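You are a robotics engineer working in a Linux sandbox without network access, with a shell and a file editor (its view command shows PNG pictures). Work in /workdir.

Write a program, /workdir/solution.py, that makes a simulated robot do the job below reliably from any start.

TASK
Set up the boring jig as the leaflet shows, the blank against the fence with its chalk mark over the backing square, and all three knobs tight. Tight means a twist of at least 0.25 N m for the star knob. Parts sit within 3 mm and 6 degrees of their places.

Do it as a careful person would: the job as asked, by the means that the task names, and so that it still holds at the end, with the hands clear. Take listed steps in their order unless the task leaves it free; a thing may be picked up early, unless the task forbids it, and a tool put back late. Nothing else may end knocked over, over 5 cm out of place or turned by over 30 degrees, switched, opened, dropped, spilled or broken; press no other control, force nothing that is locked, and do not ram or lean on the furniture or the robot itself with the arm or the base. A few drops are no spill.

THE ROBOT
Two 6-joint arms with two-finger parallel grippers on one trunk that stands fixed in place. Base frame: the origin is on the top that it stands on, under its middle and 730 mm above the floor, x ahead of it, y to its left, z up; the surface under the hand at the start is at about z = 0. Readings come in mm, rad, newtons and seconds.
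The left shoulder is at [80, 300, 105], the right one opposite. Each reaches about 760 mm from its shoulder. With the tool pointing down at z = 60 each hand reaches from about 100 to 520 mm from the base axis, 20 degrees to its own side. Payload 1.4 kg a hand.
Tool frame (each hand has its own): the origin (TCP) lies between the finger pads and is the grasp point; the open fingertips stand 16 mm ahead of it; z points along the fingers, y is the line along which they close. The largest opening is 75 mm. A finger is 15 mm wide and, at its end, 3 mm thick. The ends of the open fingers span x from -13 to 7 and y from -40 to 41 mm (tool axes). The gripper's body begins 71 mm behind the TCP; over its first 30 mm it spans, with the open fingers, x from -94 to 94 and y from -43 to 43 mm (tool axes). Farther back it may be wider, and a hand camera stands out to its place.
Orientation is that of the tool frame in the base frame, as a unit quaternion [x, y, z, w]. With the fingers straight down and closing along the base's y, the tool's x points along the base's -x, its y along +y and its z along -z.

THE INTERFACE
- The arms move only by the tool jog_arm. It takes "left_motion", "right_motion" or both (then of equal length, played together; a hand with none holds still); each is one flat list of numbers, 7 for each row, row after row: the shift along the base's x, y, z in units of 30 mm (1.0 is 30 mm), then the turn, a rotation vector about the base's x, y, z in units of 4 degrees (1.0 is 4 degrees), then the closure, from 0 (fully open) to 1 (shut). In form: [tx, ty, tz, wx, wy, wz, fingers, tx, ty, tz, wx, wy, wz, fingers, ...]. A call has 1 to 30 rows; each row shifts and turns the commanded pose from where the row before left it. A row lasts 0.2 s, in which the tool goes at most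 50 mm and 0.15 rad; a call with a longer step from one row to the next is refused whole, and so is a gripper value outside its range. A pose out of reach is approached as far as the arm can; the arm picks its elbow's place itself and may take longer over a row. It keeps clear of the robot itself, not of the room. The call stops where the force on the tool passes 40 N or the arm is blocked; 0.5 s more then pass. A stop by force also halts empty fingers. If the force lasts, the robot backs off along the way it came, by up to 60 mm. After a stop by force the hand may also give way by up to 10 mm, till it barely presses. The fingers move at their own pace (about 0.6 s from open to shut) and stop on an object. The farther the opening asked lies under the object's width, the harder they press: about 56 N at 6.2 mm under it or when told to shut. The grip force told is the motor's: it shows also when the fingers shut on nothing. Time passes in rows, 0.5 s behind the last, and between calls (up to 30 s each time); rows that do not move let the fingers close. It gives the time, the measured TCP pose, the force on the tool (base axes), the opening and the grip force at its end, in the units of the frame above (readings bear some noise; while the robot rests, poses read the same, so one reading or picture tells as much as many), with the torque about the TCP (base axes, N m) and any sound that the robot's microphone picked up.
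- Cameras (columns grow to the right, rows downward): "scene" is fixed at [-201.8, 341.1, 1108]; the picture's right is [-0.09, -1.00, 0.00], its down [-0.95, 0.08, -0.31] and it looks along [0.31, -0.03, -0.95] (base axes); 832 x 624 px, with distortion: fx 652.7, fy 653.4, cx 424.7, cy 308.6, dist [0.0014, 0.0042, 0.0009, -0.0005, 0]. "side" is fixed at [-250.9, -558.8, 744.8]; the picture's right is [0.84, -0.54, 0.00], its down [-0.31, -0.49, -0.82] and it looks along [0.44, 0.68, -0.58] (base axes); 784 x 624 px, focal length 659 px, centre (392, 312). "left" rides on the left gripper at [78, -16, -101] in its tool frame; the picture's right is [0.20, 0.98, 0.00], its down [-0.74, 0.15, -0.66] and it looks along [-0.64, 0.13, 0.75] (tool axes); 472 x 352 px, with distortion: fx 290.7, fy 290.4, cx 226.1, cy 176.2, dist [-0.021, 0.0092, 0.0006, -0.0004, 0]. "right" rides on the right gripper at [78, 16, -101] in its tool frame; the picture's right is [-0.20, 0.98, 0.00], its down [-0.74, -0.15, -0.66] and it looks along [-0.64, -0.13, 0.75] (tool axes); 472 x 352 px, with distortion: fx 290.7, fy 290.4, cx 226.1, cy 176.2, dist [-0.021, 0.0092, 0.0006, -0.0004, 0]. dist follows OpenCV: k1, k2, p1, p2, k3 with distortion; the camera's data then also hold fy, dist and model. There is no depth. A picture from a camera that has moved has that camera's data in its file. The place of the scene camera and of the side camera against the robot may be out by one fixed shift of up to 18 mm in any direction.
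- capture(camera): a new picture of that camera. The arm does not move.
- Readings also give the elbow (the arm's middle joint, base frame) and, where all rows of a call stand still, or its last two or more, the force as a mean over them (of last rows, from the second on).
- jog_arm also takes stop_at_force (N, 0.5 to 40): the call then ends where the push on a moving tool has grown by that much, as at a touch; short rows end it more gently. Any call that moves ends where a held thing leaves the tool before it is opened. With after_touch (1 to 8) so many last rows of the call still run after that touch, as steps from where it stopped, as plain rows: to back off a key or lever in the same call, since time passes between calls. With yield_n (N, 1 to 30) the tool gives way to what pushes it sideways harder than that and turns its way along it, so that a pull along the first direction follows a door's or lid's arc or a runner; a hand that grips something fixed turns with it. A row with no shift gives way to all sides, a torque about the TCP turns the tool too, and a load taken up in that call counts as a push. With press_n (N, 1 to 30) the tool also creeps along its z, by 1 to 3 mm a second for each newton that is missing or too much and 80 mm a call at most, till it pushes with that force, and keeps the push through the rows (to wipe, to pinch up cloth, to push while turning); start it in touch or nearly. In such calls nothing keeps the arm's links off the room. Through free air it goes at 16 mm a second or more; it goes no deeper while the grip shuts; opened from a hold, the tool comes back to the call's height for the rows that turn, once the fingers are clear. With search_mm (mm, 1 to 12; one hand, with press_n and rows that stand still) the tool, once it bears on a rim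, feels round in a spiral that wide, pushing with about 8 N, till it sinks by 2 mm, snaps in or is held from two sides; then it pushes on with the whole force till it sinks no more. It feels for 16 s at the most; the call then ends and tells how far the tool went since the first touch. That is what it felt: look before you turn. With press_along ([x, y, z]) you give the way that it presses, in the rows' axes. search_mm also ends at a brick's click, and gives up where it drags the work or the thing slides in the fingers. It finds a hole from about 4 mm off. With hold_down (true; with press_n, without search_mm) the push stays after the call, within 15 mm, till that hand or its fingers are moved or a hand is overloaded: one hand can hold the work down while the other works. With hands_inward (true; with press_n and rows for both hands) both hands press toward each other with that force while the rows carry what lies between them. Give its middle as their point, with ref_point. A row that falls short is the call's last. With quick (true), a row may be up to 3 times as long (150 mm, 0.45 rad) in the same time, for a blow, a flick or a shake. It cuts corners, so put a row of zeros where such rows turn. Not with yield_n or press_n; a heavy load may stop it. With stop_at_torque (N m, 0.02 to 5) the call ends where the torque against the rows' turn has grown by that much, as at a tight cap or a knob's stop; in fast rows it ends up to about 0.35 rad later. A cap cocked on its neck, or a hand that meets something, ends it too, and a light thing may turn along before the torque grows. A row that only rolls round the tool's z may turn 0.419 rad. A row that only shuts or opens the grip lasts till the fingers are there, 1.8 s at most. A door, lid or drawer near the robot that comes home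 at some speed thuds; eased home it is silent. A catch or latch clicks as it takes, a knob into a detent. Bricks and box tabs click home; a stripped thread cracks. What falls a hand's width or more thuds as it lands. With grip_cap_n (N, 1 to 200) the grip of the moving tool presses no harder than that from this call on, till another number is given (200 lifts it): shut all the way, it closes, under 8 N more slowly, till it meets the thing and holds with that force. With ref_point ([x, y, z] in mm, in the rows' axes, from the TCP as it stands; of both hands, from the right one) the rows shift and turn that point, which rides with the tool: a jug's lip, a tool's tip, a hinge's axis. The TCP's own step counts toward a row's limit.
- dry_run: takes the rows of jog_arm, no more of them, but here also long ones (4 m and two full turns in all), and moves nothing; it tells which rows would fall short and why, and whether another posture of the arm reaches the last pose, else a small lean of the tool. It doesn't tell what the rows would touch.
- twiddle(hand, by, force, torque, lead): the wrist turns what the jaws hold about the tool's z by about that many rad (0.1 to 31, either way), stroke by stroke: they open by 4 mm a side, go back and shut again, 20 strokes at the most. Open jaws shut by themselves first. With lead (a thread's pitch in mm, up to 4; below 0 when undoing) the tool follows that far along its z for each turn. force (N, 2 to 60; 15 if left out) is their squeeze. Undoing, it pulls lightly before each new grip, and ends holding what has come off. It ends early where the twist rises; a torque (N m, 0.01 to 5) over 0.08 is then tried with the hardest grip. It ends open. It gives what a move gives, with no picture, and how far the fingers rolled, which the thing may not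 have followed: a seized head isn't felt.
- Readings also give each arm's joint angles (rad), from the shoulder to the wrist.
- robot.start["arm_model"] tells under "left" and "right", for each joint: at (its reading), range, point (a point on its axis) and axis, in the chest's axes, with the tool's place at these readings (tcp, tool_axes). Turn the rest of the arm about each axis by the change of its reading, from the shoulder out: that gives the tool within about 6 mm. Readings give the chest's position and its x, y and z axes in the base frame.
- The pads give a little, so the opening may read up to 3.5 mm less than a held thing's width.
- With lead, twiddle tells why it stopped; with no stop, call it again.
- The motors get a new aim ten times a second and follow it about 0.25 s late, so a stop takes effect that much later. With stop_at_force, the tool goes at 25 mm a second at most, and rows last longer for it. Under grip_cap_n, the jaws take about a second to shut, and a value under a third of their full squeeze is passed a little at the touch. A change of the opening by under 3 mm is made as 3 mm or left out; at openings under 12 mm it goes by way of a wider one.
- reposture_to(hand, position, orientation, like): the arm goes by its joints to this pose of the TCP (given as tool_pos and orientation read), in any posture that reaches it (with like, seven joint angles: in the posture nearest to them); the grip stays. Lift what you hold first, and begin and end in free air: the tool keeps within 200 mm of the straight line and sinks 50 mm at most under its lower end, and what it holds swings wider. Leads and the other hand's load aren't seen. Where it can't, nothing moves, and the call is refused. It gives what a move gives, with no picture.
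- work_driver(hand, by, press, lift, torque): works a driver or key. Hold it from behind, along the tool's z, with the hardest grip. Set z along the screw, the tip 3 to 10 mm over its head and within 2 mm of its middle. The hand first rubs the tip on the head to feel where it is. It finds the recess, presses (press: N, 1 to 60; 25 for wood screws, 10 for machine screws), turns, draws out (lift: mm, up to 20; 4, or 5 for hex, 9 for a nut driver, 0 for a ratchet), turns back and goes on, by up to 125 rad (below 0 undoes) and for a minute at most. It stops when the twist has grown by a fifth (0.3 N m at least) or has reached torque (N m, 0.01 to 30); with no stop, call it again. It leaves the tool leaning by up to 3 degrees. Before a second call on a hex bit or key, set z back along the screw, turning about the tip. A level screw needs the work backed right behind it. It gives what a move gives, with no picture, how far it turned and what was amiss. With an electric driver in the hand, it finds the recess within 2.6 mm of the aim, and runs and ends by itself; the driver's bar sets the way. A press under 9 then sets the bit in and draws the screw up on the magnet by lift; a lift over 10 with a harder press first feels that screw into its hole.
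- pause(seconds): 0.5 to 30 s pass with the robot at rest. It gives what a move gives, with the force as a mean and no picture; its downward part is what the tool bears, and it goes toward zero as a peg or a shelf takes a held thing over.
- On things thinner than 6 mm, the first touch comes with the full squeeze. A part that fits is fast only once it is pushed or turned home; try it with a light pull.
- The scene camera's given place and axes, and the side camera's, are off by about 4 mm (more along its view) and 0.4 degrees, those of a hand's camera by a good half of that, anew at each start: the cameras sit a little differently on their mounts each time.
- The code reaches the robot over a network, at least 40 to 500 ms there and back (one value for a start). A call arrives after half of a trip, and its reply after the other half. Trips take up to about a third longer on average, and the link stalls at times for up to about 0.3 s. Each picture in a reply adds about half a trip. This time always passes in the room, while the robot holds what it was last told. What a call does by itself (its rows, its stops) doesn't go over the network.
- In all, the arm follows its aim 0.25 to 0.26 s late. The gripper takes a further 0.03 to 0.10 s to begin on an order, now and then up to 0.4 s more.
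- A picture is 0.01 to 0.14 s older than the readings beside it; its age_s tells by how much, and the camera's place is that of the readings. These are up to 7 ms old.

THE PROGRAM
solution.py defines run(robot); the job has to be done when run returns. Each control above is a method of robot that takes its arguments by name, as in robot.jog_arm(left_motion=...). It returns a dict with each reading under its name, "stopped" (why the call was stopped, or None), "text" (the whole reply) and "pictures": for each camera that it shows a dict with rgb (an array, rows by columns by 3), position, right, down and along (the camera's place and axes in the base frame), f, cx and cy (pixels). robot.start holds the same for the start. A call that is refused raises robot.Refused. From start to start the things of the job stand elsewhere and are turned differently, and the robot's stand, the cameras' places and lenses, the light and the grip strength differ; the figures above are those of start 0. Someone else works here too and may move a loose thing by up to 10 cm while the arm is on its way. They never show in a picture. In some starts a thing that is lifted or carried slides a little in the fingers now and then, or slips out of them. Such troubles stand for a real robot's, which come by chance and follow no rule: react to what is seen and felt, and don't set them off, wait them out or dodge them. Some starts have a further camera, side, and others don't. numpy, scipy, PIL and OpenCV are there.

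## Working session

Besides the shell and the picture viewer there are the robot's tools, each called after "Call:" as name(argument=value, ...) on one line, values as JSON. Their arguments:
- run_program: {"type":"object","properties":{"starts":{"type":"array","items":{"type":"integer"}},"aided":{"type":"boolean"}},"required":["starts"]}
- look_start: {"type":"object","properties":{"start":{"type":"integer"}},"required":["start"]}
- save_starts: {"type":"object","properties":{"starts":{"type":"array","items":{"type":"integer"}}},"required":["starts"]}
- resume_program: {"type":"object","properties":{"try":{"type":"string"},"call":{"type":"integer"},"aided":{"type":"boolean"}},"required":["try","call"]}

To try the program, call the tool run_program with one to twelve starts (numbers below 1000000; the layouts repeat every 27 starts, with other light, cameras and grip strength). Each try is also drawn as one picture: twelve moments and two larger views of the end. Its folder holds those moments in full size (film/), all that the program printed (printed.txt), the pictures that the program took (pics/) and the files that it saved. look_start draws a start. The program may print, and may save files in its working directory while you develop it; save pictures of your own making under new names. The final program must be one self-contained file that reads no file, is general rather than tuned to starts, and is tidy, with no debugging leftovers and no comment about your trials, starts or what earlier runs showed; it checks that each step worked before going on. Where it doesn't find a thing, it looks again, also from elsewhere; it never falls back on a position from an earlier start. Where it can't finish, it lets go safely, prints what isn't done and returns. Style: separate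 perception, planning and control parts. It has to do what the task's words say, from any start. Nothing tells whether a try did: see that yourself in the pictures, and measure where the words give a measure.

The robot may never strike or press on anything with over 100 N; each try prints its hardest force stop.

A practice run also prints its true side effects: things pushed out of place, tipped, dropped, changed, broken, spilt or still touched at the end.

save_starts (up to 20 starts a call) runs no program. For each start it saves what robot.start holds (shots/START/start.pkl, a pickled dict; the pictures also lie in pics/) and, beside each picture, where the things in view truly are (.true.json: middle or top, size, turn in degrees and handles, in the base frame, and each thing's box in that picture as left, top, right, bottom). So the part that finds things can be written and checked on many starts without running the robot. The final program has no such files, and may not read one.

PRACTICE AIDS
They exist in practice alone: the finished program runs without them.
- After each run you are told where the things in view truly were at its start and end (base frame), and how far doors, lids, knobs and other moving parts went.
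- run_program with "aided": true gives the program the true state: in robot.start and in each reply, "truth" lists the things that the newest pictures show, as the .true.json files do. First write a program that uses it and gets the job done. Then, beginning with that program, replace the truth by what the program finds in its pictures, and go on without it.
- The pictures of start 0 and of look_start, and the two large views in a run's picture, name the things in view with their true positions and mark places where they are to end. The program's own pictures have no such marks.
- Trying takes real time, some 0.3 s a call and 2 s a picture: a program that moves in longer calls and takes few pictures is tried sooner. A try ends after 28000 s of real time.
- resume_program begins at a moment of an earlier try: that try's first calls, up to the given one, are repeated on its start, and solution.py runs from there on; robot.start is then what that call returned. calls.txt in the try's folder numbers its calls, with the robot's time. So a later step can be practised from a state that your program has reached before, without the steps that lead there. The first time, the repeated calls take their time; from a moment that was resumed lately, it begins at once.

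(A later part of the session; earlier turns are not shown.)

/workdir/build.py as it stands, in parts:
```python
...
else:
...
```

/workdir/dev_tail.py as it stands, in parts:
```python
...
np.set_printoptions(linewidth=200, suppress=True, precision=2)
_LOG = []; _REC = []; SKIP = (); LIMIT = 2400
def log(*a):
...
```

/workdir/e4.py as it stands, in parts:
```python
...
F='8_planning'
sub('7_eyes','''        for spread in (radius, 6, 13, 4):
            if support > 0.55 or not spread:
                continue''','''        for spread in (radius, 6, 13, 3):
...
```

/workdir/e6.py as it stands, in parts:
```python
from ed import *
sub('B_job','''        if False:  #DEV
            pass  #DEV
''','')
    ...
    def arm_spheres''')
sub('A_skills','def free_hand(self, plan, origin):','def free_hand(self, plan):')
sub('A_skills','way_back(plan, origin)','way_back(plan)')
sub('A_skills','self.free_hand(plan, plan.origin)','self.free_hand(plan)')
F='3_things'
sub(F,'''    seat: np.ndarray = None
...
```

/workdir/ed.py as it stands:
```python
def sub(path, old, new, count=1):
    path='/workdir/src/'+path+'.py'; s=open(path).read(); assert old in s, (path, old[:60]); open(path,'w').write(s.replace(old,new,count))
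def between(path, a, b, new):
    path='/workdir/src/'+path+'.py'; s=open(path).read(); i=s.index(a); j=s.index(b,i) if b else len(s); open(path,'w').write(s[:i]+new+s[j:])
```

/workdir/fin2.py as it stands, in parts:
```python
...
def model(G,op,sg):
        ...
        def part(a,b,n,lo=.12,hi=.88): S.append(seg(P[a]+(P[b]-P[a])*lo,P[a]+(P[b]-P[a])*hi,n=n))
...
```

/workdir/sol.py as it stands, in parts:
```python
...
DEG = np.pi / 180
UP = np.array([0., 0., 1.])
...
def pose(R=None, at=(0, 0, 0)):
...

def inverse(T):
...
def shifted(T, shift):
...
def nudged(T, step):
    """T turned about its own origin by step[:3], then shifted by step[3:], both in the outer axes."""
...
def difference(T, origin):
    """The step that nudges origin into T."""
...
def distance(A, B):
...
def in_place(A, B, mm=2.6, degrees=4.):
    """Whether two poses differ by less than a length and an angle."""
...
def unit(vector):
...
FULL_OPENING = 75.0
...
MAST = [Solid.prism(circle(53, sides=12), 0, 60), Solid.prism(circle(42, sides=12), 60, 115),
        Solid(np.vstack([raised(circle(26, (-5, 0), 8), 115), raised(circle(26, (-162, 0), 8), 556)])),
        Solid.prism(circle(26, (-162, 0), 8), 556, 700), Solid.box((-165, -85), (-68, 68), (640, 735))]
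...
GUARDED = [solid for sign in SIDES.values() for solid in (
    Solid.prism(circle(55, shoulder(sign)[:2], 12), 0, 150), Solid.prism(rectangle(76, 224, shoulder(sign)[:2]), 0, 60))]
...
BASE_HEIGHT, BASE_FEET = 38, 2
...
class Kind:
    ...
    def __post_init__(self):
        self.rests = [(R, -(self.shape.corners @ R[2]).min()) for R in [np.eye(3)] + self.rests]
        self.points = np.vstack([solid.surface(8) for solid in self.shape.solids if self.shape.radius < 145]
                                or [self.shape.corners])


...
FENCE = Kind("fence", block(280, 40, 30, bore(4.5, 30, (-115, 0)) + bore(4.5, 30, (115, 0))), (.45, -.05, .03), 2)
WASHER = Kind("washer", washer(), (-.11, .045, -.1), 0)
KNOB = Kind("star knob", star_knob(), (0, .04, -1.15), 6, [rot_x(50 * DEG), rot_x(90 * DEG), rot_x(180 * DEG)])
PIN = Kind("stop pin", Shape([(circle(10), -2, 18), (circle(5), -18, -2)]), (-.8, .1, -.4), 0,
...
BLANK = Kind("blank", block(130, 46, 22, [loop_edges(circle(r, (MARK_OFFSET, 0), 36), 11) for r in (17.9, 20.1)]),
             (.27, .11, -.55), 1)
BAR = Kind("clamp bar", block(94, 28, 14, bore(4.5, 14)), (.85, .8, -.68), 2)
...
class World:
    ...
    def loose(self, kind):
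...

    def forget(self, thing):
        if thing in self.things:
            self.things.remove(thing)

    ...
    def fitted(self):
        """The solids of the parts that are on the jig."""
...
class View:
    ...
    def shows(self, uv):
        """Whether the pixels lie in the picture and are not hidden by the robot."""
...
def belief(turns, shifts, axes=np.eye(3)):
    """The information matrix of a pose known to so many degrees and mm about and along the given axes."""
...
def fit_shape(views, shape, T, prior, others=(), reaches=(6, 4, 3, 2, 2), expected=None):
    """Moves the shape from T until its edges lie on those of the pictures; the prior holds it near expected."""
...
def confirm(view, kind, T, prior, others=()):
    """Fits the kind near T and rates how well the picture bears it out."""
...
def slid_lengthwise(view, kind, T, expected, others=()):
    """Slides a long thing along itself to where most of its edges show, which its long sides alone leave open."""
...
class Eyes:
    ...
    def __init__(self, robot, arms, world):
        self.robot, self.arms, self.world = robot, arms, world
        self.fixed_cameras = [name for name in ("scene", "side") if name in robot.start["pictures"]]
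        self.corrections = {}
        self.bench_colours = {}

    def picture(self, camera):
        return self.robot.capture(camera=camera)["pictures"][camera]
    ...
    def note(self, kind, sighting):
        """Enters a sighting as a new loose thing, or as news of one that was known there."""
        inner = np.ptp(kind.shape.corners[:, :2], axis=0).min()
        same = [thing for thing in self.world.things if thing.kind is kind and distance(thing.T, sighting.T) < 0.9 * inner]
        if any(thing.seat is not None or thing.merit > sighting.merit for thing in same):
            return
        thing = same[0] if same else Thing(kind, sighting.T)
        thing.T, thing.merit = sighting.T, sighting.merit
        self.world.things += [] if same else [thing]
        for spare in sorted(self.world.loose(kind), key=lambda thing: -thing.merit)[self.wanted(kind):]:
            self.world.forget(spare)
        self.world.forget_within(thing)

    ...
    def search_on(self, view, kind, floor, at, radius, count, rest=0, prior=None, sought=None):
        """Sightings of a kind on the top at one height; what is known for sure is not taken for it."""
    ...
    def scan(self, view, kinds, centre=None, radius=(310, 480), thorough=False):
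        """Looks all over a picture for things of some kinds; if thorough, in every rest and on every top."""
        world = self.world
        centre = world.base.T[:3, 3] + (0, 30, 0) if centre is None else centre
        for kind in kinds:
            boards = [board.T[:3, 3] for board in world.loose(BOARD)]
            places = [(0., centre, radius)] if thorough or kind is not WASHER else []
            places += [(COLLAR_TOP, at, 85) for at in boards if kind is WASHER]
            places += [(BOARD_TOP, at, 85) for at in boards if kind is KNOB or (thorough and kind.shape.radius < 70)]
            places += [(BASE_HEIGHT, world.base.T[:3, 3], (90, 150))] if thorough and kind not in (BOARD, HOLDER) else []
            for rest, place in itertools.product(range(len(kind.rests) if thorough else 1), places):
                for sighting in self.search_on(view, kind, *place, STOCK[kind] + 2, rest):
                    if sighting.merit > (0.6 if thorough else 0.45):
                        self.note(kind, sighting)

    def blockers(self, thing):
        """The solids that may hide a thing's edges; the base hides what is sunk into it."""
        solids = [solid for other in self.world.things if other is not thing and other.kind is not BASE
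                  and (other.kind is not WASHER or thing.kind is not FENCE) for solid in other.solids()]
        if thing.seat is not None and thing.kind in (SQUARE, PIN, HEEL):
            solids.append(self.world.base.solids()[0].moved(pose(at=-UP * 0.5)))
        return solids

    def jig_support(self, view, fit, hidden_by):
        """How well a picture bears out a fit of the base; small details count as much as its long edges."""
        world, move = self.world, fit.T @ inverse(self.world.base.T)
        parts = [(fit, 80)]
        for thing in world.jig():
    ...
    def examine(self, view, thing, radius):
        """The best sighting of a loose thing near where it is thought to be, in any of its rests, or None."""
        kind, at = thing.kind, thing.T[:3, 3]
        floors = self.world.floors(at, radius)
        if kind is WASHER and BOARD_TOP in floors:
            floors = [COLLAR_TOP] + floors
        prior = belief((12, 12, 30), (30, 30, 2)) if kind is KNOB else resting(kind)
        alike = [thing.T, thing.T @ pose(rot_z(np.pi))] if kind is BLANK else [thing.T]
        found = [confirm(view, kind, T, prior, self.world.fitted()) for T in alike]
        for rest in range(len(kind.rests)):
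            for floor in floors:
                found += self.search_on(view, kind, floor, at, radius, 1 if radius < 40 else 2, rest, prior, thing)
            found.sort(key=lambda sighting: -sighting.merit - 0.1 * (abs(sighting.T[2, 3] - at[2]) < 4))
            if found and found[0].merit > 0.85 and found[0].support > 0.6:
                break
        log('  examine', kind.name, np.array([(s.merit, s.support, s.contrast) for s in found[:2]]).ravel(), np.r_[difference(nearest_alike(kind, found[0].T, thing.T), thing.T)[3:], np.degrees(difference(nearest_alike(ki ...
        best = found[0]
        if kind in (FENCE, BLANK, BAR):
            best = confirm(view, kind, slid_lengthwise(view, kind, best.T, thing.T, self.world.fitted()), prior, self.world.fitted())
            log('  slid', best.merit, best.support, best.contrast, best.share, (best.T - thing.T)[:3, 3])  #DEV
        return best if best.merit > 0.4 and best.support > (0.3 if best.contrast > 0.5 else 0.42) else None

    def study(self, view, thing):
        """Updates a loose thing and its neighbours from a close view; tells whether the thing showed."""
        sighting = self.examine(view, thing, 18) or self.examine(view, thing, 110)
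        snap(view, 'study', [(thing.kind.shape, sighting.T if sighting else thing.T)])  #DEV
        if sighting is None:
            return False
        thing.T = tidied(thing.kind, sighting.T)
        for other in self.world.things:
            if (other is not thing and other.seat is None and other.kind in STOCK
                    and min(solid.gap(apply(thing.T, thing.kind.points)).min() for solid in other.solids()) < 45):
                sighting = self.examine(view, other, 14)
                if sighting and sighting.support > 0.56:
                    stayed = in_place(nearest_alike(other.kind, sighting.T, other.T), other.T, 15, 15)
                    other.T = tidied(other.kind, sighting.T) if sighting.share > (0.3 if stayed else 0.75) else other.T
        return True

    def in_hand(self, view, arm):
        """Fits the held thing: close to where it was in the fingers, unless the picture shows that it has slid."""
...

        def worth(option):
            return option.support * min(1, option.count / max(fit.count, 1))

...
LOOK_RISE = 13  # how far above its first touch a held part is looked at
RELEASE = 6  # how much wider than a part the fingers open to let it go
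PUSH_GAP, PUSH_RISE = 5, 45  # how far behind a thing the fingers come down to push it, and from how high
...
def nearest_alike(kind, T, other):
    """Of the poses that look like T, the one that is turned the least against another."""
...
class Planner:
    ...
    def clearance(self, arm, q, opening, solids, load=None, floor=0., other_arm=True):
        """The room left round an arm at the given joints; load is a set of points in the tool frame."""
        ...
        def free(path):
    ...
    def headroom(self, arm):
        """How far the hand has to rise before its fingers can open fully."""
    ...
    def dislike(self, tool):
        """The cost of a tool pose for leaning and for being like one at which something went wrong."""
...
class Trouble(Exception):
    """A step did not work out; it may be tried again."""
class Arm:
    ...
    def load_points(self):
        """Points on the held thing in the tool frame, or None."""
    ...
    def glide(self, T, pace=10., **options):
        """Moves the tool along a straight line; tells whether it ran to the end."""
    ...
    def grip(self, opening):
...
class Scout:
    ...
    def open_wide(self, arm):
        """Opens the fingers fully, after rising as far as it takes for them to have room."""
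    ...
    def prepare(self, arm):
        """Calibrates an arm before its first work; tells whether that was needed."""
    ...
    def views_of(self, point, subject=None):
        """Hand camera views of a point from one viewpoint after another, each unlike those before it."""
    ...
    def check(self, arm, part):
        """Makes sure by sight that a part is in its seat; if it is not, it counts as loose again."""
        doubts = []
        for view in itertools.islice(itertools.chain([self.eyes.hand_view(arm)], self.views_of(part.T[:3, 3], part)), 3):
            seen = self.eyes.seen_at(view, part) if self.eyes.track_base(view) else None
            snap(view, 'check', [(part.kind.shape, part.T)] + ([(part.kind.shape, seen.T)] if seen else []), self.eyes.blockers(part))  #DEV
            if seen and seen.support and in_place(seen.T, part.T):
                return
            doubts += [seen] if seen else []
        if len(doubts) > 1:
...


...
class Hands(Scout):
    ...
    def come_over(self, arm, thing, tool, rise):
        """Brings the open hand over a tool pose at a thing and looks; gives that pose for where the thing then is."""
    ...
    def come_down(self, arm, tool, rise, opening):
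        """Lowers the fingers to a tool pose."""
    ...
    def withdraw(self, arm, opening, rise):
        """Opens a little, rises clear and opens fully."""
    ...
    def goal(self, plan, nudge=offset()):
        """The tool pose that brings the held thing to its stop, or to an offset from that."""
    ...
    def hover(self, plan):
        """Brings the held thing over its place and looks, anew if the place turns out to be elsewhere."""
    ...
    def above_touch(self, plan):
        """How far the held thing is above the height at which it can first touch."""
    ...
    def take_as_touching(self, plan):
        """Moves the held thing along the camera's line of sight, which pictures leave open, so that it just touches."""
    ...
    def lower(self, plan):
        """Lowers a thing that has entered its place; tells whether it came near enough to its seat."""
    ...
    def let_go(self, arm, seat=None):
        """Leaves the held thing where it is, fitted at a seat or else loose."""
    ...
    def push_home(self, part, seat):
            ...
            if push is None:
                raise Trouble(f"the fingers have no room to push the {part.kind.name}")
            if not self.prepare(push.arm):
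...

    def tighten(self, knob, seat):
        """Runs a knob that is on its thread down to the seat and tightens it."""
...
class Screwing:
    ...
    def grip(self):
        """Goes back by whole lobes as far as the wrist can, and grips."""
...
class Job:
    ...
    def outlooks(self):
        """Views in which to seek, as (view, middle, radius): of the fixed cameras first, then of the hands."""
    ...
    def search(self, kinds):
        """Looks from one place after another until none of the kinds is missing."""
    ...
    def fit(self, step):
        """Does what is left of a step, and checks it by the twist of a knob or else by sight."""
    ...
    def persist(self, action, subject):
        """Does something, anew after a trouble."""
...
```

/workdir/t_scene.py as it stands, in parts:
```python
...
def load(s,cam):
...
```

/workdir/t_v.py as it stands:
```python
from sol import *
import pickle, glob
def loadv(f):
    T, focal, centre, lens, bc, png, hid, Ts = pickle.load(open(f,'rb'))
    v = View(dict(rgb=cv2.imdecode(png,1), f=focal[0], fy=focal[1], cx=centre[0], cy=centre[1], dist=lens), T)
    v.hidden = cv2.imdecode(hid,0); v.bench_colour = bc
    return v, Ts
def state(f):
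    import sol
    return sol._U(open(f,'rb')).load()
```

```bash
cd /workdir && cat > e25.py <<'E'
from ed import *
sub('3_things','(0, .04, -1.15), 6','(-.07, .055, -1.12), 6')
sub('3_things','''        self.points = np.vstack(''','''        self.width = np.ptp(self.shape.corners[:, :2], axis=0).min()
        self.points = np.vstack(''')
# eyes
sub('7_eyes','''        self.bench_colours = {}
''','''        self.bench_colours = {}
        self.glimpses = []  # sightings that were too weak to count
''')
sub('7_eyes','''        inner = np.ptp(kind.shape.corners[:, :2], axis=0).min()
        same = [thing for thing in self.world.things if thing.kind is kind and distance(thing.T, sighting.T) < 0.9 * inner]
''','''        same = self.world.known_at(kind, sighting.T)
''')
sub('3_things','''    def forget(self, thing):''','''    def known_at(self, kind, T):
        """The things of a kind that are thought to take up a place."""
        return [thing for thing in self.things if thing.kind is kind and distance(thing.T, T) < 0.9 * kind.width]

    def forget(self, thing):''')
sub('7_eyes','''                        self.note(kind, sighting)

''','''                        self.note(kind, sighting)
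                    elif thorough and sighting.merit > 0.25:
                        self.glimpses.append(sighting)

    def hints(self, count=4):
        """The places of the best glimpses that no known thing accounts for."""
        places = [thing.T[:3, 3] for thing in self.world.things if thing.kind.shape.radius < 45]
        known = len(places)
        for glimpse in sorted(self.glimpses, key=lambda glimpse: -glimpse.merit):
            if all(np.linalg.norm(glimpse.T[:3, 3] - place) > 25 for place in places):
                places.append(glimpse.T[:3, 3])
        return places[known:known + count]

''')
between('7_eyes','''        found = [confirm(view, kind, T, prior, self.world.fitted()) for T in alike]''','''    def study(''','''        fitted = self.world.fitted()
        found = [confirm(view, kind, T, prior, fitted) for T in alike]
        for rest in range(len(kind.rests)):
            for floor in floors:
                found += [seen for seen in self.search_on(view, kind, floor, at, radius, 1 + (radius > 40), rest, prior, thing)
                          if set(self.world.known_at(kind, seen.T)) <= {thing}]
            found.sort(key=lambda seen: -seen.merit - 0.1 * (abs(seen.T[2, 3] - at[2]) < 4))
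            if found[0].merit > 0.85 and found[0].support > 0.6:
                break
        log('  examine', kind.name, np.array([(s.merit, s.support, s.contrast) for s in found[:2]]).ravel(), np.r_[difference(nearest_alike(kind, found[0].T, thing.T), thing.T)[3:], np.degrees(difference(nearest_alike(kind, found[0].T, thing.T), thing.T)[:3])] if found else '')  #DEV
        if kind in (FENCE, BLANK, BAR):
            found = [confirm(view, kind, slid_lengthwise(view, kind, found[0].T, thing.T, fitted), prior, fitted)]
            log('  slid', found[0].merit, found[0].support, found[0].contrast, found[0].share, (found[0].T - thing.T)[:3, 3])  #DEV
        for seen in found:
            if seen.merit > 0.4 and seen.support > (0.3 if seen.contrast > 0.5 else 0.42):
                return seen
            if distance(seen.T, thing.T) < 8 and seen.support > 0.47 and seen.contrast > 0.1:  # as wood on wood is
                return seen
        return None

''')
between('7_eyes','''        def worth(option):''','''        log('  or slid\'''','''        def worth(option):
            return option.support * min(1, option.count / max(fit.count, 1))

        def unlikeliness(option):
            return 0.3 * np.linalg.norm(difference(option.T, expected)[:3]) + 0.004 * distance(option.T, expected)

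        outs = [out for out in (0, -3, 3, 7, 11, 15, 19) if arm.load_points[:, 2].min() + out < 17]
        starts = [tool @ nudged(arm.held, np.array([0, tilt * DEG, 0, aside, 0, out]))
                  for aside, out, tilt in itertools.product((0, -4, 4, -9, 9), outs, (0, -7, 7, -16, 16))
                  if abs(aside) < 0.4 * shape.radius]
        slid = max((fit_shape([view], shape, start, belief((.4, 5, .4), (2, .3, 2), axes), reaches=(6, 4, 2.5, 2, 2))
                    for start in starts), key=lambda option: worth(option) - unlikeliness(option), default=fit)
''')
sub('7_eyes','''return slid if worth(slid) > fit.support + 0.13 else fit''','''return slid if worth(slid) > fit.support + 0.12 + 0.004 * distance(slid.T, expected) else fit''')
sub('7_eyes','''        if (free.support > max(seated.support + 0.22, 0.55) and not in_place(free.T, part.T, 4.5, 5)
                and free.T[2, 3] > part.T[2, 3] - 2):
''','''        if free.support > max(seated.support + 0.22, 0.55) and free.T[2, 3] > part.T[2, 3] - 2:
''')
# job
between('B_job','''        for x, y in ((-190, 0)''','''    def search(''','''        spots = ((-190, 0), (-190, -170), (-190, 170), (0, 260), (190, 260), (160, 0), (0, 0), (0, -280), (160, -280),
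                 (-190, -340), (-190, 340), (0, 420))
        for place in self.eyes.hints() + [base + (*spot, -BASE_HEIGHT) for spot in spots]:
            with contextlib.suppress(Trouble):
                for view in itertools.islice(self.hands.views_of(place), 1):
                    yield view, place, 150

''')
sub('B_job','''        for view, middle, radius in self.outlooks() if''','''        self.eyes.glimpses.clear()
        for view, middle, radius in self.outlooks() if''')
between('B_job','''        if step.kind is KNOB:
            return self.hands.tighten''','''    def persist(''','''        if step.kind is KNOB:
            self.hands.tighten(part, step.seat)
        elif step.kind is BLANK:
            self.hands.push_home(part, step.seat)
        else:
            self.hands.check(arm, part)

''')
# skills
sub('A_skills','''        """Makes sure by sight that a part is in its seat; if it is not, it counts as loose again."""''','''        """Makes sure by sight that a part is in its seat, and gives its pose; else it counts as loose again."""''')
sub('A_skills','''in_place(seen.T, part.T):
                return
''','''in_place(seen.T, part.T, 4.5, 5):
                return seen.T
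''')
sub('A_skills','''is not in its seat")
''','''is not in its seat")
        return part.T
''')
between('A_skills','''    def push(self, thing, push''','''    def tighten(''','''    def push(self, thing, push, home=False):
        """Pushes a thing with shut fingers; if it is to go home, the aim goes on until they are past its way's end."""
        arm, before = push.arm, thing.T
        start = self.come_over(arm, thing, push.start, PUSH_RISE)
        shift = (thing.T @ inverse(before))[:3, :3] @ push.shift
        ahead = unit(shift)
        end = shifted(start, shift + PUSH_GAP * ahead)
        try:
            self.come_down(arm, start, PUSH_RISE, 0)
            arm.glide(shifted(end, ahead * 6 * home), 3)
            log('    pushed', (arm.tool - end)[:3, 3] @ ahead, arm.force)  #DEV
            for beyond in (7, 10, 13) if home else ():
                if (arm.tool - end)[:3, 3] @ ahead < 1.5:
                    arm.ease(shifted(end, ahead * beyond), 4)
                    log('    pushed', (arm.tool - end)[:3, 3] @ ahead, arm.force)  #DEV
            thing.T = shifted(thing.T, shift)
            self.planner.shunned.pop()
            arm.glide(shifted(arm.tool, -ahead * 7))
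            arm.lift(PUSH_RISE)
        finally:
            self.open_wide(arm)

    def push_home(self, part, seat):
        """Pushes a part on the base against the fence, again if a gap still shows."""
        for _ in range(3):
            shift = self.world.base.T[:3, 1] * max((seat - part.seat)[1, 3], 1)
            while True:
                push = self.planner.push(part, shift, asides=(0, 10, 20))
                if push is None:
                    raise Trouble(f"the fingers have no room to push the {part.kind.name}")
                if not self.prepare(push.arm):
                    break
            self.push(part, push, home=True)
            part.seat, part.T = seat, self.world.base.T @ seat
            seen = self.check(push.arm, part)
            gap = (seat - inverse(self.world.base.T) @ seen)[1, 3]
            log('  gap', gap)  #DEV
            if gap < 1.5:
                return
            part.seat = shifted(seat, (0, -gap, 0))
            part.T = self.world.base.T @ part.seat

''')
sub('A_skills','''        arm.grip(opening)
        arm.glide(shifted(arm.tool, UP * rise))
        self.open_wide(arm)''','''        arm.grip(opening)
        arm.lift(rise)
        self.open_wide(arm)''')
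sub('A_skills','''                arm.glide(shifted(arm.tool, UP * np.clip(LOOK_RISE - self.above_touch(plan), 0, 55)))''','''                arm.lift(np.clip(LOOK_RISE - self.above_touch(plan), 0, 55))''')
sub('A_skills','''            rise = self.planner.headroom(arm)
            if rise:
                arm.glide(shifted(arm.tool, UP * rise))
''','''            arm.lift(self.planner.headroom(arm))
''')
sub('A_skills','''        arm.glide(shifted(arm.tool, UP * 0.5))
        self.withdraw(''','''        arm.lift(0.5)
        self.withdraw(''')
sub('A_skills','''            if gauged and self.above_touch(plan) > 0.6:
                self.take_as_touching(plan)
''','''            if gauged and self.above_touch(plan) > 0.6:
                self.take_as_touching(plan)
            elif self.above_touch(plan) > 3:  # it has slid down in the fingers
                arm.held = inverse(arm.tool) @ shifted(arm.tool @ arm.held, -UP * self.above_touch(plan))
                return False
''')
sub('A_skills','''        self.hover(plan)
        self.lower(plan)
        self.let_go(plan.arm)''','''        self.hover(plan)
        self.lower(plan)
        if self.above_touch(plan) > 9:
            self.planner.shunned.append(self.goal(plan))
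            raise Trouble(f"the {thing.kind.name} does not come down")
        self.let_go(plan.arm)''')
sub('9_arm','''    def ease(self, T''','''    def lift(self, height):
        """Raises the tool straight by a height, or as far as the arm reaches."""
        for height in np.arange(height, 0, -2):
            with contextlib.suppress(OutOfReach):
                return self.glide(shifted(self.tool, UP * height))

    def ease(self, T''')
sub('9_arm','''class Arm:''','''class OutOfReach(Trouble):
    """The arm cannot get to a pose."""


class Arm:''')
sub('9_arm','raise Trouble("a pose is out of reach")','raise OutOfReach("a pose is out of reach")')
sub('9_arm','''        if distance(self.aim, self.read_pose) > 12:''','''        if distance(self.aim, self.read_pose) > (12 if self.load and self.load.kind is FENCE else 7.5):''')
sub('9_arm','''        self.glide(shifted(before, UP * 7), 4)''','''        self.lift(7, 4)''')
sub('9_arm','def lift(self, height):','def lift(self, height, pace=10.):')
sub('9_arm','return self.glide(shifted(self.tool, UP * height))','return self.glide(shifted(self.tool, UP * height), pace)')
# planning
sub('8_planning','''        stance = upright and self.stance(arm, goal, step.touch + LOOK_RISE)
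''','''        stance = upright and self.stance(arm, goal, max(step.touch + LOOK_RISE, 20))
''')
sub('8_planning','''        return stance[0], stance[2] + overhang / 50 + self.dislike(goal) + (0 if arm.model.calibrated else 3)
''','''        cramped = max(20 - self.guard_room(arm, stance[0], FULL_OPENING / 2), 0)
        return stance[0], stance[2] + overhang / 50 + cramped / 10 + self.dislike(goal) + (0 if arm.model.calibrated else 3)
''')
sub('8_planning','''        return min(self.clearance(arm, q, grasp.width + RELEASE, solids, other_arm=False)
                   for stance in stances for q in stance[:2])
''','''        opening = grasp.width + RELEASE
        room = min(self.clearance(arm, q, opening, solids, other_arm=False) for stance in stances for q in stance[:2])
        return room if room < 0.8 or self.guard_allows(arm, stances[0], opening) else -1.
''')
sub('8_planning','''    def guard_allows(self''','''    def guard_room(self, arm, q, opening):
        return self.clearance(arm, q, opening, GUARDED + MAST, floor=-100, other_arm=False)

    def guard_allows(self''')
sub('8_planning','''room = self.clearance(arm, low, opening, GUARDED + MAST, floor=-100, other_arm=False)''','''room = self.guard_room(arm, low, opening)''')
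sub('8_planning','''            if q is None:
                return max(rise - 8, 0)
            if all(self.clearance''','''            if q is None or all(self.clearance''')
E
python3 e25.py && sed -i 's/LIMIT = 2400/LIMIT = 3600/' dev_tail.py && python3 build.py offline && cat t_plan.py && (timeout 560 python3 t_sv.py 0 20 > sv_a.txt & timeout 560 python3 t_sv.py 20 40 > sv_b.txt; wait; cat sv_a.txt sv_b.txt | cut -c1-200)
```

```text
2818 lines
from t_scene import *
from sol import *
import sol,time,os
class R: pass
Arm.may_reach=lambda s,a,q,o: Planner([s],None).clearance(s,q,o,GUARDED+MAST,floor=-100,other_arm=False)>0
def truth_world(s):
    fn='v/world_%d.pkl'%s
    d=pickle.load(open('shots/%d/start.pkl'%s,'rb')); r=R(); r.start=d
    arms=[Arm(r,x) for x in SIDES]; w=World(); eyes=Eyes(r,arms,w)
    for a in arms: a.model.mount=inverse(a.read_pose)@camera_pose(d['pictures'][a.side])
    if os.path.exists(fn):
        L=sol._U(open(fn,'rb')).load(); w.set_base(L[0].T); w.things+=L[1:]; return arms,w
    v=eyes.fixed_view('scene',d['pictures']['scene']); B=eyes.base_in(v)
    T=pose(rot_z(-np.pi/2),(228 if B[0,3]<253 else 278,B[1,3] if B[1,3]>420 else round(B[1,3]/50)*50,38)); w.set_base(T); eyes.register('scene',v,B); eyes.find_leaflet([v]); eyes.scan(v,[BOARD])
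    seen=[]
    for ss in (s,s+27):
      for cam in ('scene','side','left','right'):
        try: tr=json.load(open('shots/%d/pics/000_%s.true.json'%(ss,cam)))['things']
        except Exception: continue
        for t in tr:
            k=N.get(t['name'])
            if k is None or any(np.linalg.norm(np.subtract(t['centre'],c))<8 for c in seen): continue
            seen.append(t['centre']); yaw=t['yaw']*DEG+(np.pi/2 if k is BAR else 0)
            w.things.append(Thing(k,pose(rot_z(yaw)@rot_x(t['tilt']*DEG),t['centre'])))
    for th in w.things:
        if th.kind in (KNOB,PIN) and th.T[2,2]<.9:
            best=[]
            for ss,cam in ((s,'scene'),(s,'side'),(s+27,'scene'),(s+27,'side')):
                try: d2=pickle.load(open('shots/%d/start.pkl'%ss,'rb')); v=eyes.fixed_view(cam,d2['pictures'][cam])
                except Exception: continue
                v.hidden[:]=0; B=eyes.base_in(v,w.base.T)
                if B is not None: v.T=w.base.T@inverse(B)@v.T
                k=int(np.argmin([abs(R[2,2]-th.T[2,2]) for R,_ in th.kind.rests]))
                best+=detect(v,th.kind,th.T[:3,3],10,1,(),0.,k)
            b=max(best,key=lambda x:x.merit); print('  tilted',s,th.kind.name,np.round([x.merit for x in best],2),b.T[:3,2],b.T[:3,3]); th.T=pose(b.T[:3,:3],th.T[:3,3])
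    sol._P(open(fn,'wb')).dump(w.things)
    return arms,w
if __name__=='__main__':
  for s in map(int,sys.argv[1:]):
    arms,w=truth_world(s); pl=Planner(arms,w); out=[]; t0=time.time()
    min(arms,key=lambda arm: np.linalg.norm(shoulder(arm.sign)-w.base.T[:3,3]-(0,60,0))).model.calibrated=True
    for st in leaflet_steps():
        done=False; txt=''
        for th in sorted(w.loose(st.kind),key=lambda t:-t.T[2,2]):
            for k in range(6):
                th.T=tidied(th.kind,th.T)
                p=pl.next_move(th,st)
                if p is None:
                    h=pl.haul(th)
                    if h: txt+='haul%s%s '%(h.arm.side[0],h.shift[:2].astype(int)); th.T=shifted(th.T,h.shift); h.arm.model.calibrated=True; continue
                    txt+='NONE%s '%th.T[:3,3].astype(int); break
                p.arm.model.calibrated=True
                txt+='%s%+d/%.0f '%(p.arm.side[0],p.grasp.pitch,p.cost)+('' if p.step.seat[2,2]>.99 else '>%d '%np.degrees(np.arccos(p.step.seat[2,2]))); th.T=w.base.T@p.step.seat
                if p.step is st: done=True; break
            if done: break
        if not done:
            th=(w.loose(st.kind) or [Thing(st.kind,None)])[0]
            if th not in w.things: w.things.append(th)
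        th.seat=st.seat
        if st.kind is BLANK:
            th.seat=shifted(st.seat,(0,-12,0)); w.set_base(w.base.T); c=pl.push(th,w.base.T[:3,1]*12,asides=(0,10,20)); txt+='push '+(c.arm.side[0] if c else 'NONE'); th.seat=st.seat
        w.set_base(w.base.T)
        if st.kind is KNOB:
            c=pl.wrench(th); txt+='T'+('%s%+d:%d'%(c[0].side[0],c[1].pitch,np.degrees(c[2][1]-c[2][0])+.5) if c else 'NONE')
        out.append(st.kind.name.split()[-1][:3]+':'+txt.strip())
    print(s,w.base.T[:2,3].astype(int),'|'.join(out),round(time.time()-t0),flush=True)
0 2 false ['holder(23,490,9 m0.82?)'] miss [] || = 9
1 2 false [] miss [] || = 11
2 2 false [] miss ['holder', 'washer'] || = 13
3 2 false ['holder(207,685,9 m1.08?)'] miss [] || = 9
4 2 false ['fence(407,154,14 m0.79)', 'holder(208,383,10 m0.83?)'] miss [] || = 10
5 2 false [] miss ['washer'] || = 10
6 2 false ['holder(207,384,9 m0.76?)'] miss ['knob'] || false ['holder(207,384,9 m0.76?)', 'knob(412,423,12 m0.67)'] miss [] 54
7 2 false ['fence(430,477,14 m0.79)', 'holder(207,685,9 m0.97?)'] miss [] || = 9
8 2 false [] miss [] || = 12
9 2 false [] miss [] || = 11
10 2 false [] miss ['knob'] || false [] miss [] 32
11 2 false ['holder(157,535,9 m1.14?)'] miss [] || = 11
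12 2 false [] miss ['holder', 'pin'] || false ['pin(504,309,9 m1.00)'] miss ['holder'] 27
13 2 false [] miss [] || = 10
14 2 false [] miss [] || = 11
15 2 false ['holder(209,435,10 m0.77?)'] miss [] || = 9
16 2 false [] miss ['pin', 'washer'] || false ['pin(108,14,9 m0.94)'] miss ['washer'] 25
17 2 false [] miss ['washer'] || = 11
18 2 false [] miss [] || = 9
19 2 false [] miss ['pin'] || false ['pin(486,546,9 m0.63)'] miss [] 15
20 2 false [] miss ['knob'] || = 55
21 2 false [] miss ['pin'] || false ['pin(144,201,9 m0.96)'] miss [] 24
22 2 false [] miss ['holder'] || = 12
23 2 false [] miss [] || = 10
24 2 false ['holder(207,585,9 m1.16?)'] miss [] || = 9
25 2 false ['holder(207,436,9 m1.06?)'] miss [] || = 10
26 2 false ['holder(77,520,9 m0.79?)'] miss [] || = 10
27 2 false ['holder(25,489,10 m1.11?)'] miss [] || = 9
28 2 false [] miss [] || = 11
29 2 false [] miss ['holder', 'washer'] || = 12
30 2 false ['holder(207,684,10 m0.96?)'] miss ['washer'] || false ['holder(207,684,10 m0.96?)', 'washer(603,163,1 m0.64)'] miss ['washer'] 10
31 2 false ['holder(215,390,9 m0.56?)'] miss [] || = 10
32 2 false [] miss [] || = 10
33 2 false ['holder(208,391,9 m0.61?)', 'knob(415,417,11 m0.49)'] miss ['pin'] || false ['holder(208,391,9 m0.61?)', 'knob(415,417,11 m0.49)', 'pin(401,564,10 m1.19)'] miss [] 26
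34 1 false ['fence(454,382,15 m0.84)', 'holder(206,685,9 m0.95?)'] miss ['knob'] || = 29
35 2 false [] miss [] || = 10
36 2 false [] miss [] || = 8
37 2 false [] miss ['knob'] || false [] miss [] 31
38 2 false ['holder(157,534,9 m1.26?)'] miss [] || = 9
39 2 false [] miss ['holder'] || = 11
```

```bash
cd /workdir && (timeout 500 python3 t_plan.py 0 5 11 13 > pl_a.txt 2>&1 & timeout 500 python3 t_plan.py 20 23 26 7 > pl_b.txt 2>&1; wait; cat pl_a.txt pl_b.txt | cut -c1-330); cat > t_e1.py <<'E'
from t_v import *
import sol,os
os.environ['LOUD']='1'
sol.log=lambda *a: print(*[round(float(x),2) if isinstance(x,(float,np.floating)) else x for x in a])
for run,st in (('024_start139',None),):
    print(sorted(glob.glob('runs/%s/*'%run))[-3:])
E
grep -n 'TROUBLE\|STEP' runs/024_start139/log.txt | head -20; ls runs/024_start139/state* | tail -3;  grep -n 'in hand\|or slid\|TROUBLE' runs/024_start136/log.txt | head -12 | cut -c1-140
```

```text
0 [228 300] squ:l+0/1|fen:l+16/0|was:l+0/2|was:l+0/2|kno:l+0/1 Tl+0:240|kno:l+0/0 Tl+0:240|pin:l+0/0|pin:l+90/3 >90 l+45/6|blo:l+0/0 l-24/5|bla:l+0/3 push l|bar:l+0/4|kno:l+0/0 Tl+0:120 7
5 [228   0] squ:r+0/5|fen:l+16/0|was:l+0/2|was:l-12/3|kno:l+0/0 Tl+0:240|kno:l+0/0 r+0/0 Tr+0:240|pin:l+0/0|pin:r+0/1|blo:r+0/0|bla:r+0/1 push r|bar:r+0/0|kno:l+0/0 Tr+0:240 8
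11 [228 300] squ:l+0/1|fen:l+16/0|was:l+0/2|was:l+0/2|kno:l+0/1 Tl+0:240|kno:l+0/0 Tl+0:240|pin:l+0/0|pin:l+0/1|blo:l+0/0 l-24/3|bla:l+0/2 push l|bar:haull[ 64 -26] l+0/1|kno:l+0/0 Tl+0:120 7
13 [278 -50] squ:haull[60 36] l+0/1|fen:l+24/1|was:l+0/2|was:l-24/4|kno:l+0/1 Tl+0:240|kno:l+0/0 r+0/3 Tr+0:230|pin:l+0/0|pin:r-12/1|blo:r+0/0|bla:r+0/0 l+12/3 push r|bar:r+0/0|kno:l+12/1 Tr+0:240 15
20 [228  50] squ:l+12/2|fen:l+16/0|was:l+0/2|was:l+0/2|kno:l+0/0 Tl+0:240|kno:l+12/1 Tl+12:180|pin:l+0/0|pin:l+0/0|blo:l+0/1|bla:haull[21 66] r+12/4 l+0/2 push r|bar:r+0/0|kno:l+0/0 Tl+0:230 10
23 [278 250] squ:l+0/1|fen:l+16/0|was:l+0/2|was:l+0/2|kno:l+0/1 Tl+0:240|kno:l+0/0 Tl+0:240|pin:l+0/1|pin:l+0/0|blo:l+12/1|bla:l+0/3 push l|bar:haull[ 66 -20] l+0/0|kno:l+90/4 >50 l+35/3 l+0/0 Tl+0:250 10
26 [228 300] squ:l+24/3|fen:l+16/0|was:l+0/2|was:l+0/2|kno:l+0/1 Tl+0:240|kno:l+0/0 Tl+0:240|pin:l+12/2|pin:l+90/3 >90 l+45/6|blo:l+0/0 l-24/5|bla:l+0/2 push l|bar:l+0/1|kno:l+0/0 Tl+0:120 8
7 [278 446] squ:l-24/2 l+0/3|fen:l+16/0|was:l-12/3|was:l+0/2|kno:l+35/3 l+12/1 Tl+0:230|kno:l+24/2 l+0/0 Tl+0:240|pin:l+0/0|pin:l-24/2|blo:l-12/1|bla:l+0/1 push l|bar:l+0/0|kno:l+0/1 Tl+0:240 8
33:23/65 STEP backing square
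74:71/169 STEP fence
103:94/213 STEP left washer
130:118/261 STEP right washer
155:143/316 STEP left star knob
206:232/544 STEP right star knob
216:236/570 TROUBLE the star knob is not under the hand
228:242/602 TROUBLE the star knob is not under the hand
233:244/614 TROUBLE the star knob is not under the hand
240:248/636 TROUBLE the star knob is not where it was
247:252/661 TROUBLE the star knob is not where it was
263:261/737 TROUBLE the star knob is not under the hand
270:265/757 TROUBLE the star knob is not where it was
runs/024_start139/state_0143.pkl
runs/024_start139/state_0156.pkl
runs/024_start139/state_0232.pkl
81:53/158   in hand 0.66 128 [ 0.27 -0.04  0.19] [-0.05 -0.12  0.26]
95:73/192   in hand 0.62 128 [-0.47 -0.09  0.63] [-0.04  0.15  0.02]
123:104/245   in hand 0.34 198 [ 0.2  -0.21  0.19] [0.04 0.52 0.13]
124:104/245   or slid 0.41 195 [4.27 0.17 7.29] [ 0.1   2.02 -0.18]
151:130/291   in hand 0.25 190 [-0.2   0.03 -0.38] [ 0.05  0.47 -0.12]
152:130/291   or slid 0.35 202 [-0.26  0.21  7.49] [0.02 0.86 0.01]
194:171/365   in hand 0.25 192 [0.13 0.03 0.08] [ 0.03  0.72 -0.  ]
195:171/365   or slid 0.43 210 [-3.94  0.04  6.6 ] [ 0.13  6.33 -0.07]
219:198/413   in hand 0.27 221 [ 0.    0.06 -0.01] [0.07 0.16 0.11]
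220:198/413   or slid 0.67 240 [6.12 0.12 5.57] [0.27 1.86 0.25]
248:234/479   in hand 0.8 222 [1.19 0.07 1.26] [-0.11  0.03 -0.03]
249:234/479   or slid 0.88 210 [3.79 0.11 0.  ] [-0.01 -0.27 -0.23]
```

```bash
cd /workdir && ls runs/024_start136/state_01* runs/024_start136/v_0104*; cat > t_e1.py <<'E'
from t_v import *
import sol,os,time
sol.log=lambda *a: print(*[round(float(x),2) if isinstance(x,(float,np.floating)) else x for x in a])
d=state('runs/024_start136/state_0103.pkl'); h=d['hands']; arm=d['plan'].arm
v,Ts=loadv('runs/024_start136/v_0104_sight.pkl'); t0=time.time(); h.eyes.glimpses=[]
f=h.eyes.in_hand(v,arm); print(f.support,time.time()-t0)
d=state('runs/024_start139/state_0232.pkl'); h=d['hands']
for fn in sorted(glob.glob('runs/024_start139/v_02[3-6]*study.pkl'))[:6]:
    v,Ts=loadv(fn); th=min(h.world.loose(KNOB),key=lambda t:distance(t.T,Ts[0])); print(fn,th.T[:3,3]); s=h.eyes.examine(v,th,18); print('->',s and s.merit)
E
python3 t_e1.py | cut -c1-150; python3 build.py; cp -r src src_025
```

```text
runs/024_start136/state_0103.pkl
runs/024_start136/state_0129.pkl
runs/024_start136/state_0170.pkl
runs/024_start136/state_0197.pkl
runs/024_start136/v_0104_sight.pkl
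  in hand 0.34 198 [ 0.2  -0.21  0.19] [0.04 0.52 0.13]
  or slid 0.79 202 [ 5.51  0.16 13.38] [ 0.22 -0.54  0.21]
0.7912196661921143 1.5785293579101562
runs/024_start139/v_0234_study.pkl [389.38 419.61  27.  ]
  examine star knob [0.65 0.51 0.49 0.65 0.51 0.49] [ 3.06  1.76 -3.41 -0.19 -0.4  -0.91]
-> 0.6509364854082944
runs/024_start139/v_0236_study.pkl [389.38 419.61  27.  ]
  examine star knob [0.7  0.61 0.45 0.7  0.61 0.45] [ 1.49  2.34 -2.78  0.89 -1.36 -1.24]
-> 0.7043966486187699
runs/024_start139/v_0238_study.pkl [389.38 419.61  27.  ]
  examine star knob [0.67 0.53 0.49 0.67 0.53 0.49] [ 0.99  1.38 -2.18  0.42 -1.02 -1.31]
-> 0.6734266909815156
runs/024_start139/v_0240_study.pkl [389.38 419.61  27.  ]
  examine star knob [0.75 0.51 0.57 0.75 0.5  0.57] [ 0.57  0.39 -1.42  1.9  -0.64 -0.68]
-> 0.752954856272766
runs/024_start139/v_0242_study.pkl [389.38 419.61  27.  ]
  examine star knob [0.79 0.58 0.52 0.79 0.58 0.52] [ 0.03  2.44 -2.24  0.88 -0.28 -1.45]
-> 0.7898952698342927
runs/024_start139/v_0244_study.pkl [389.38 419.61  27.  ]
  examine star knob [0.74 0.61 0.46 0.73 0.61 0.46] [ 1.09  1.97 -2.29  0.66 -1.18 -1.87]
-> 0.73934480383117
2818 lines
```

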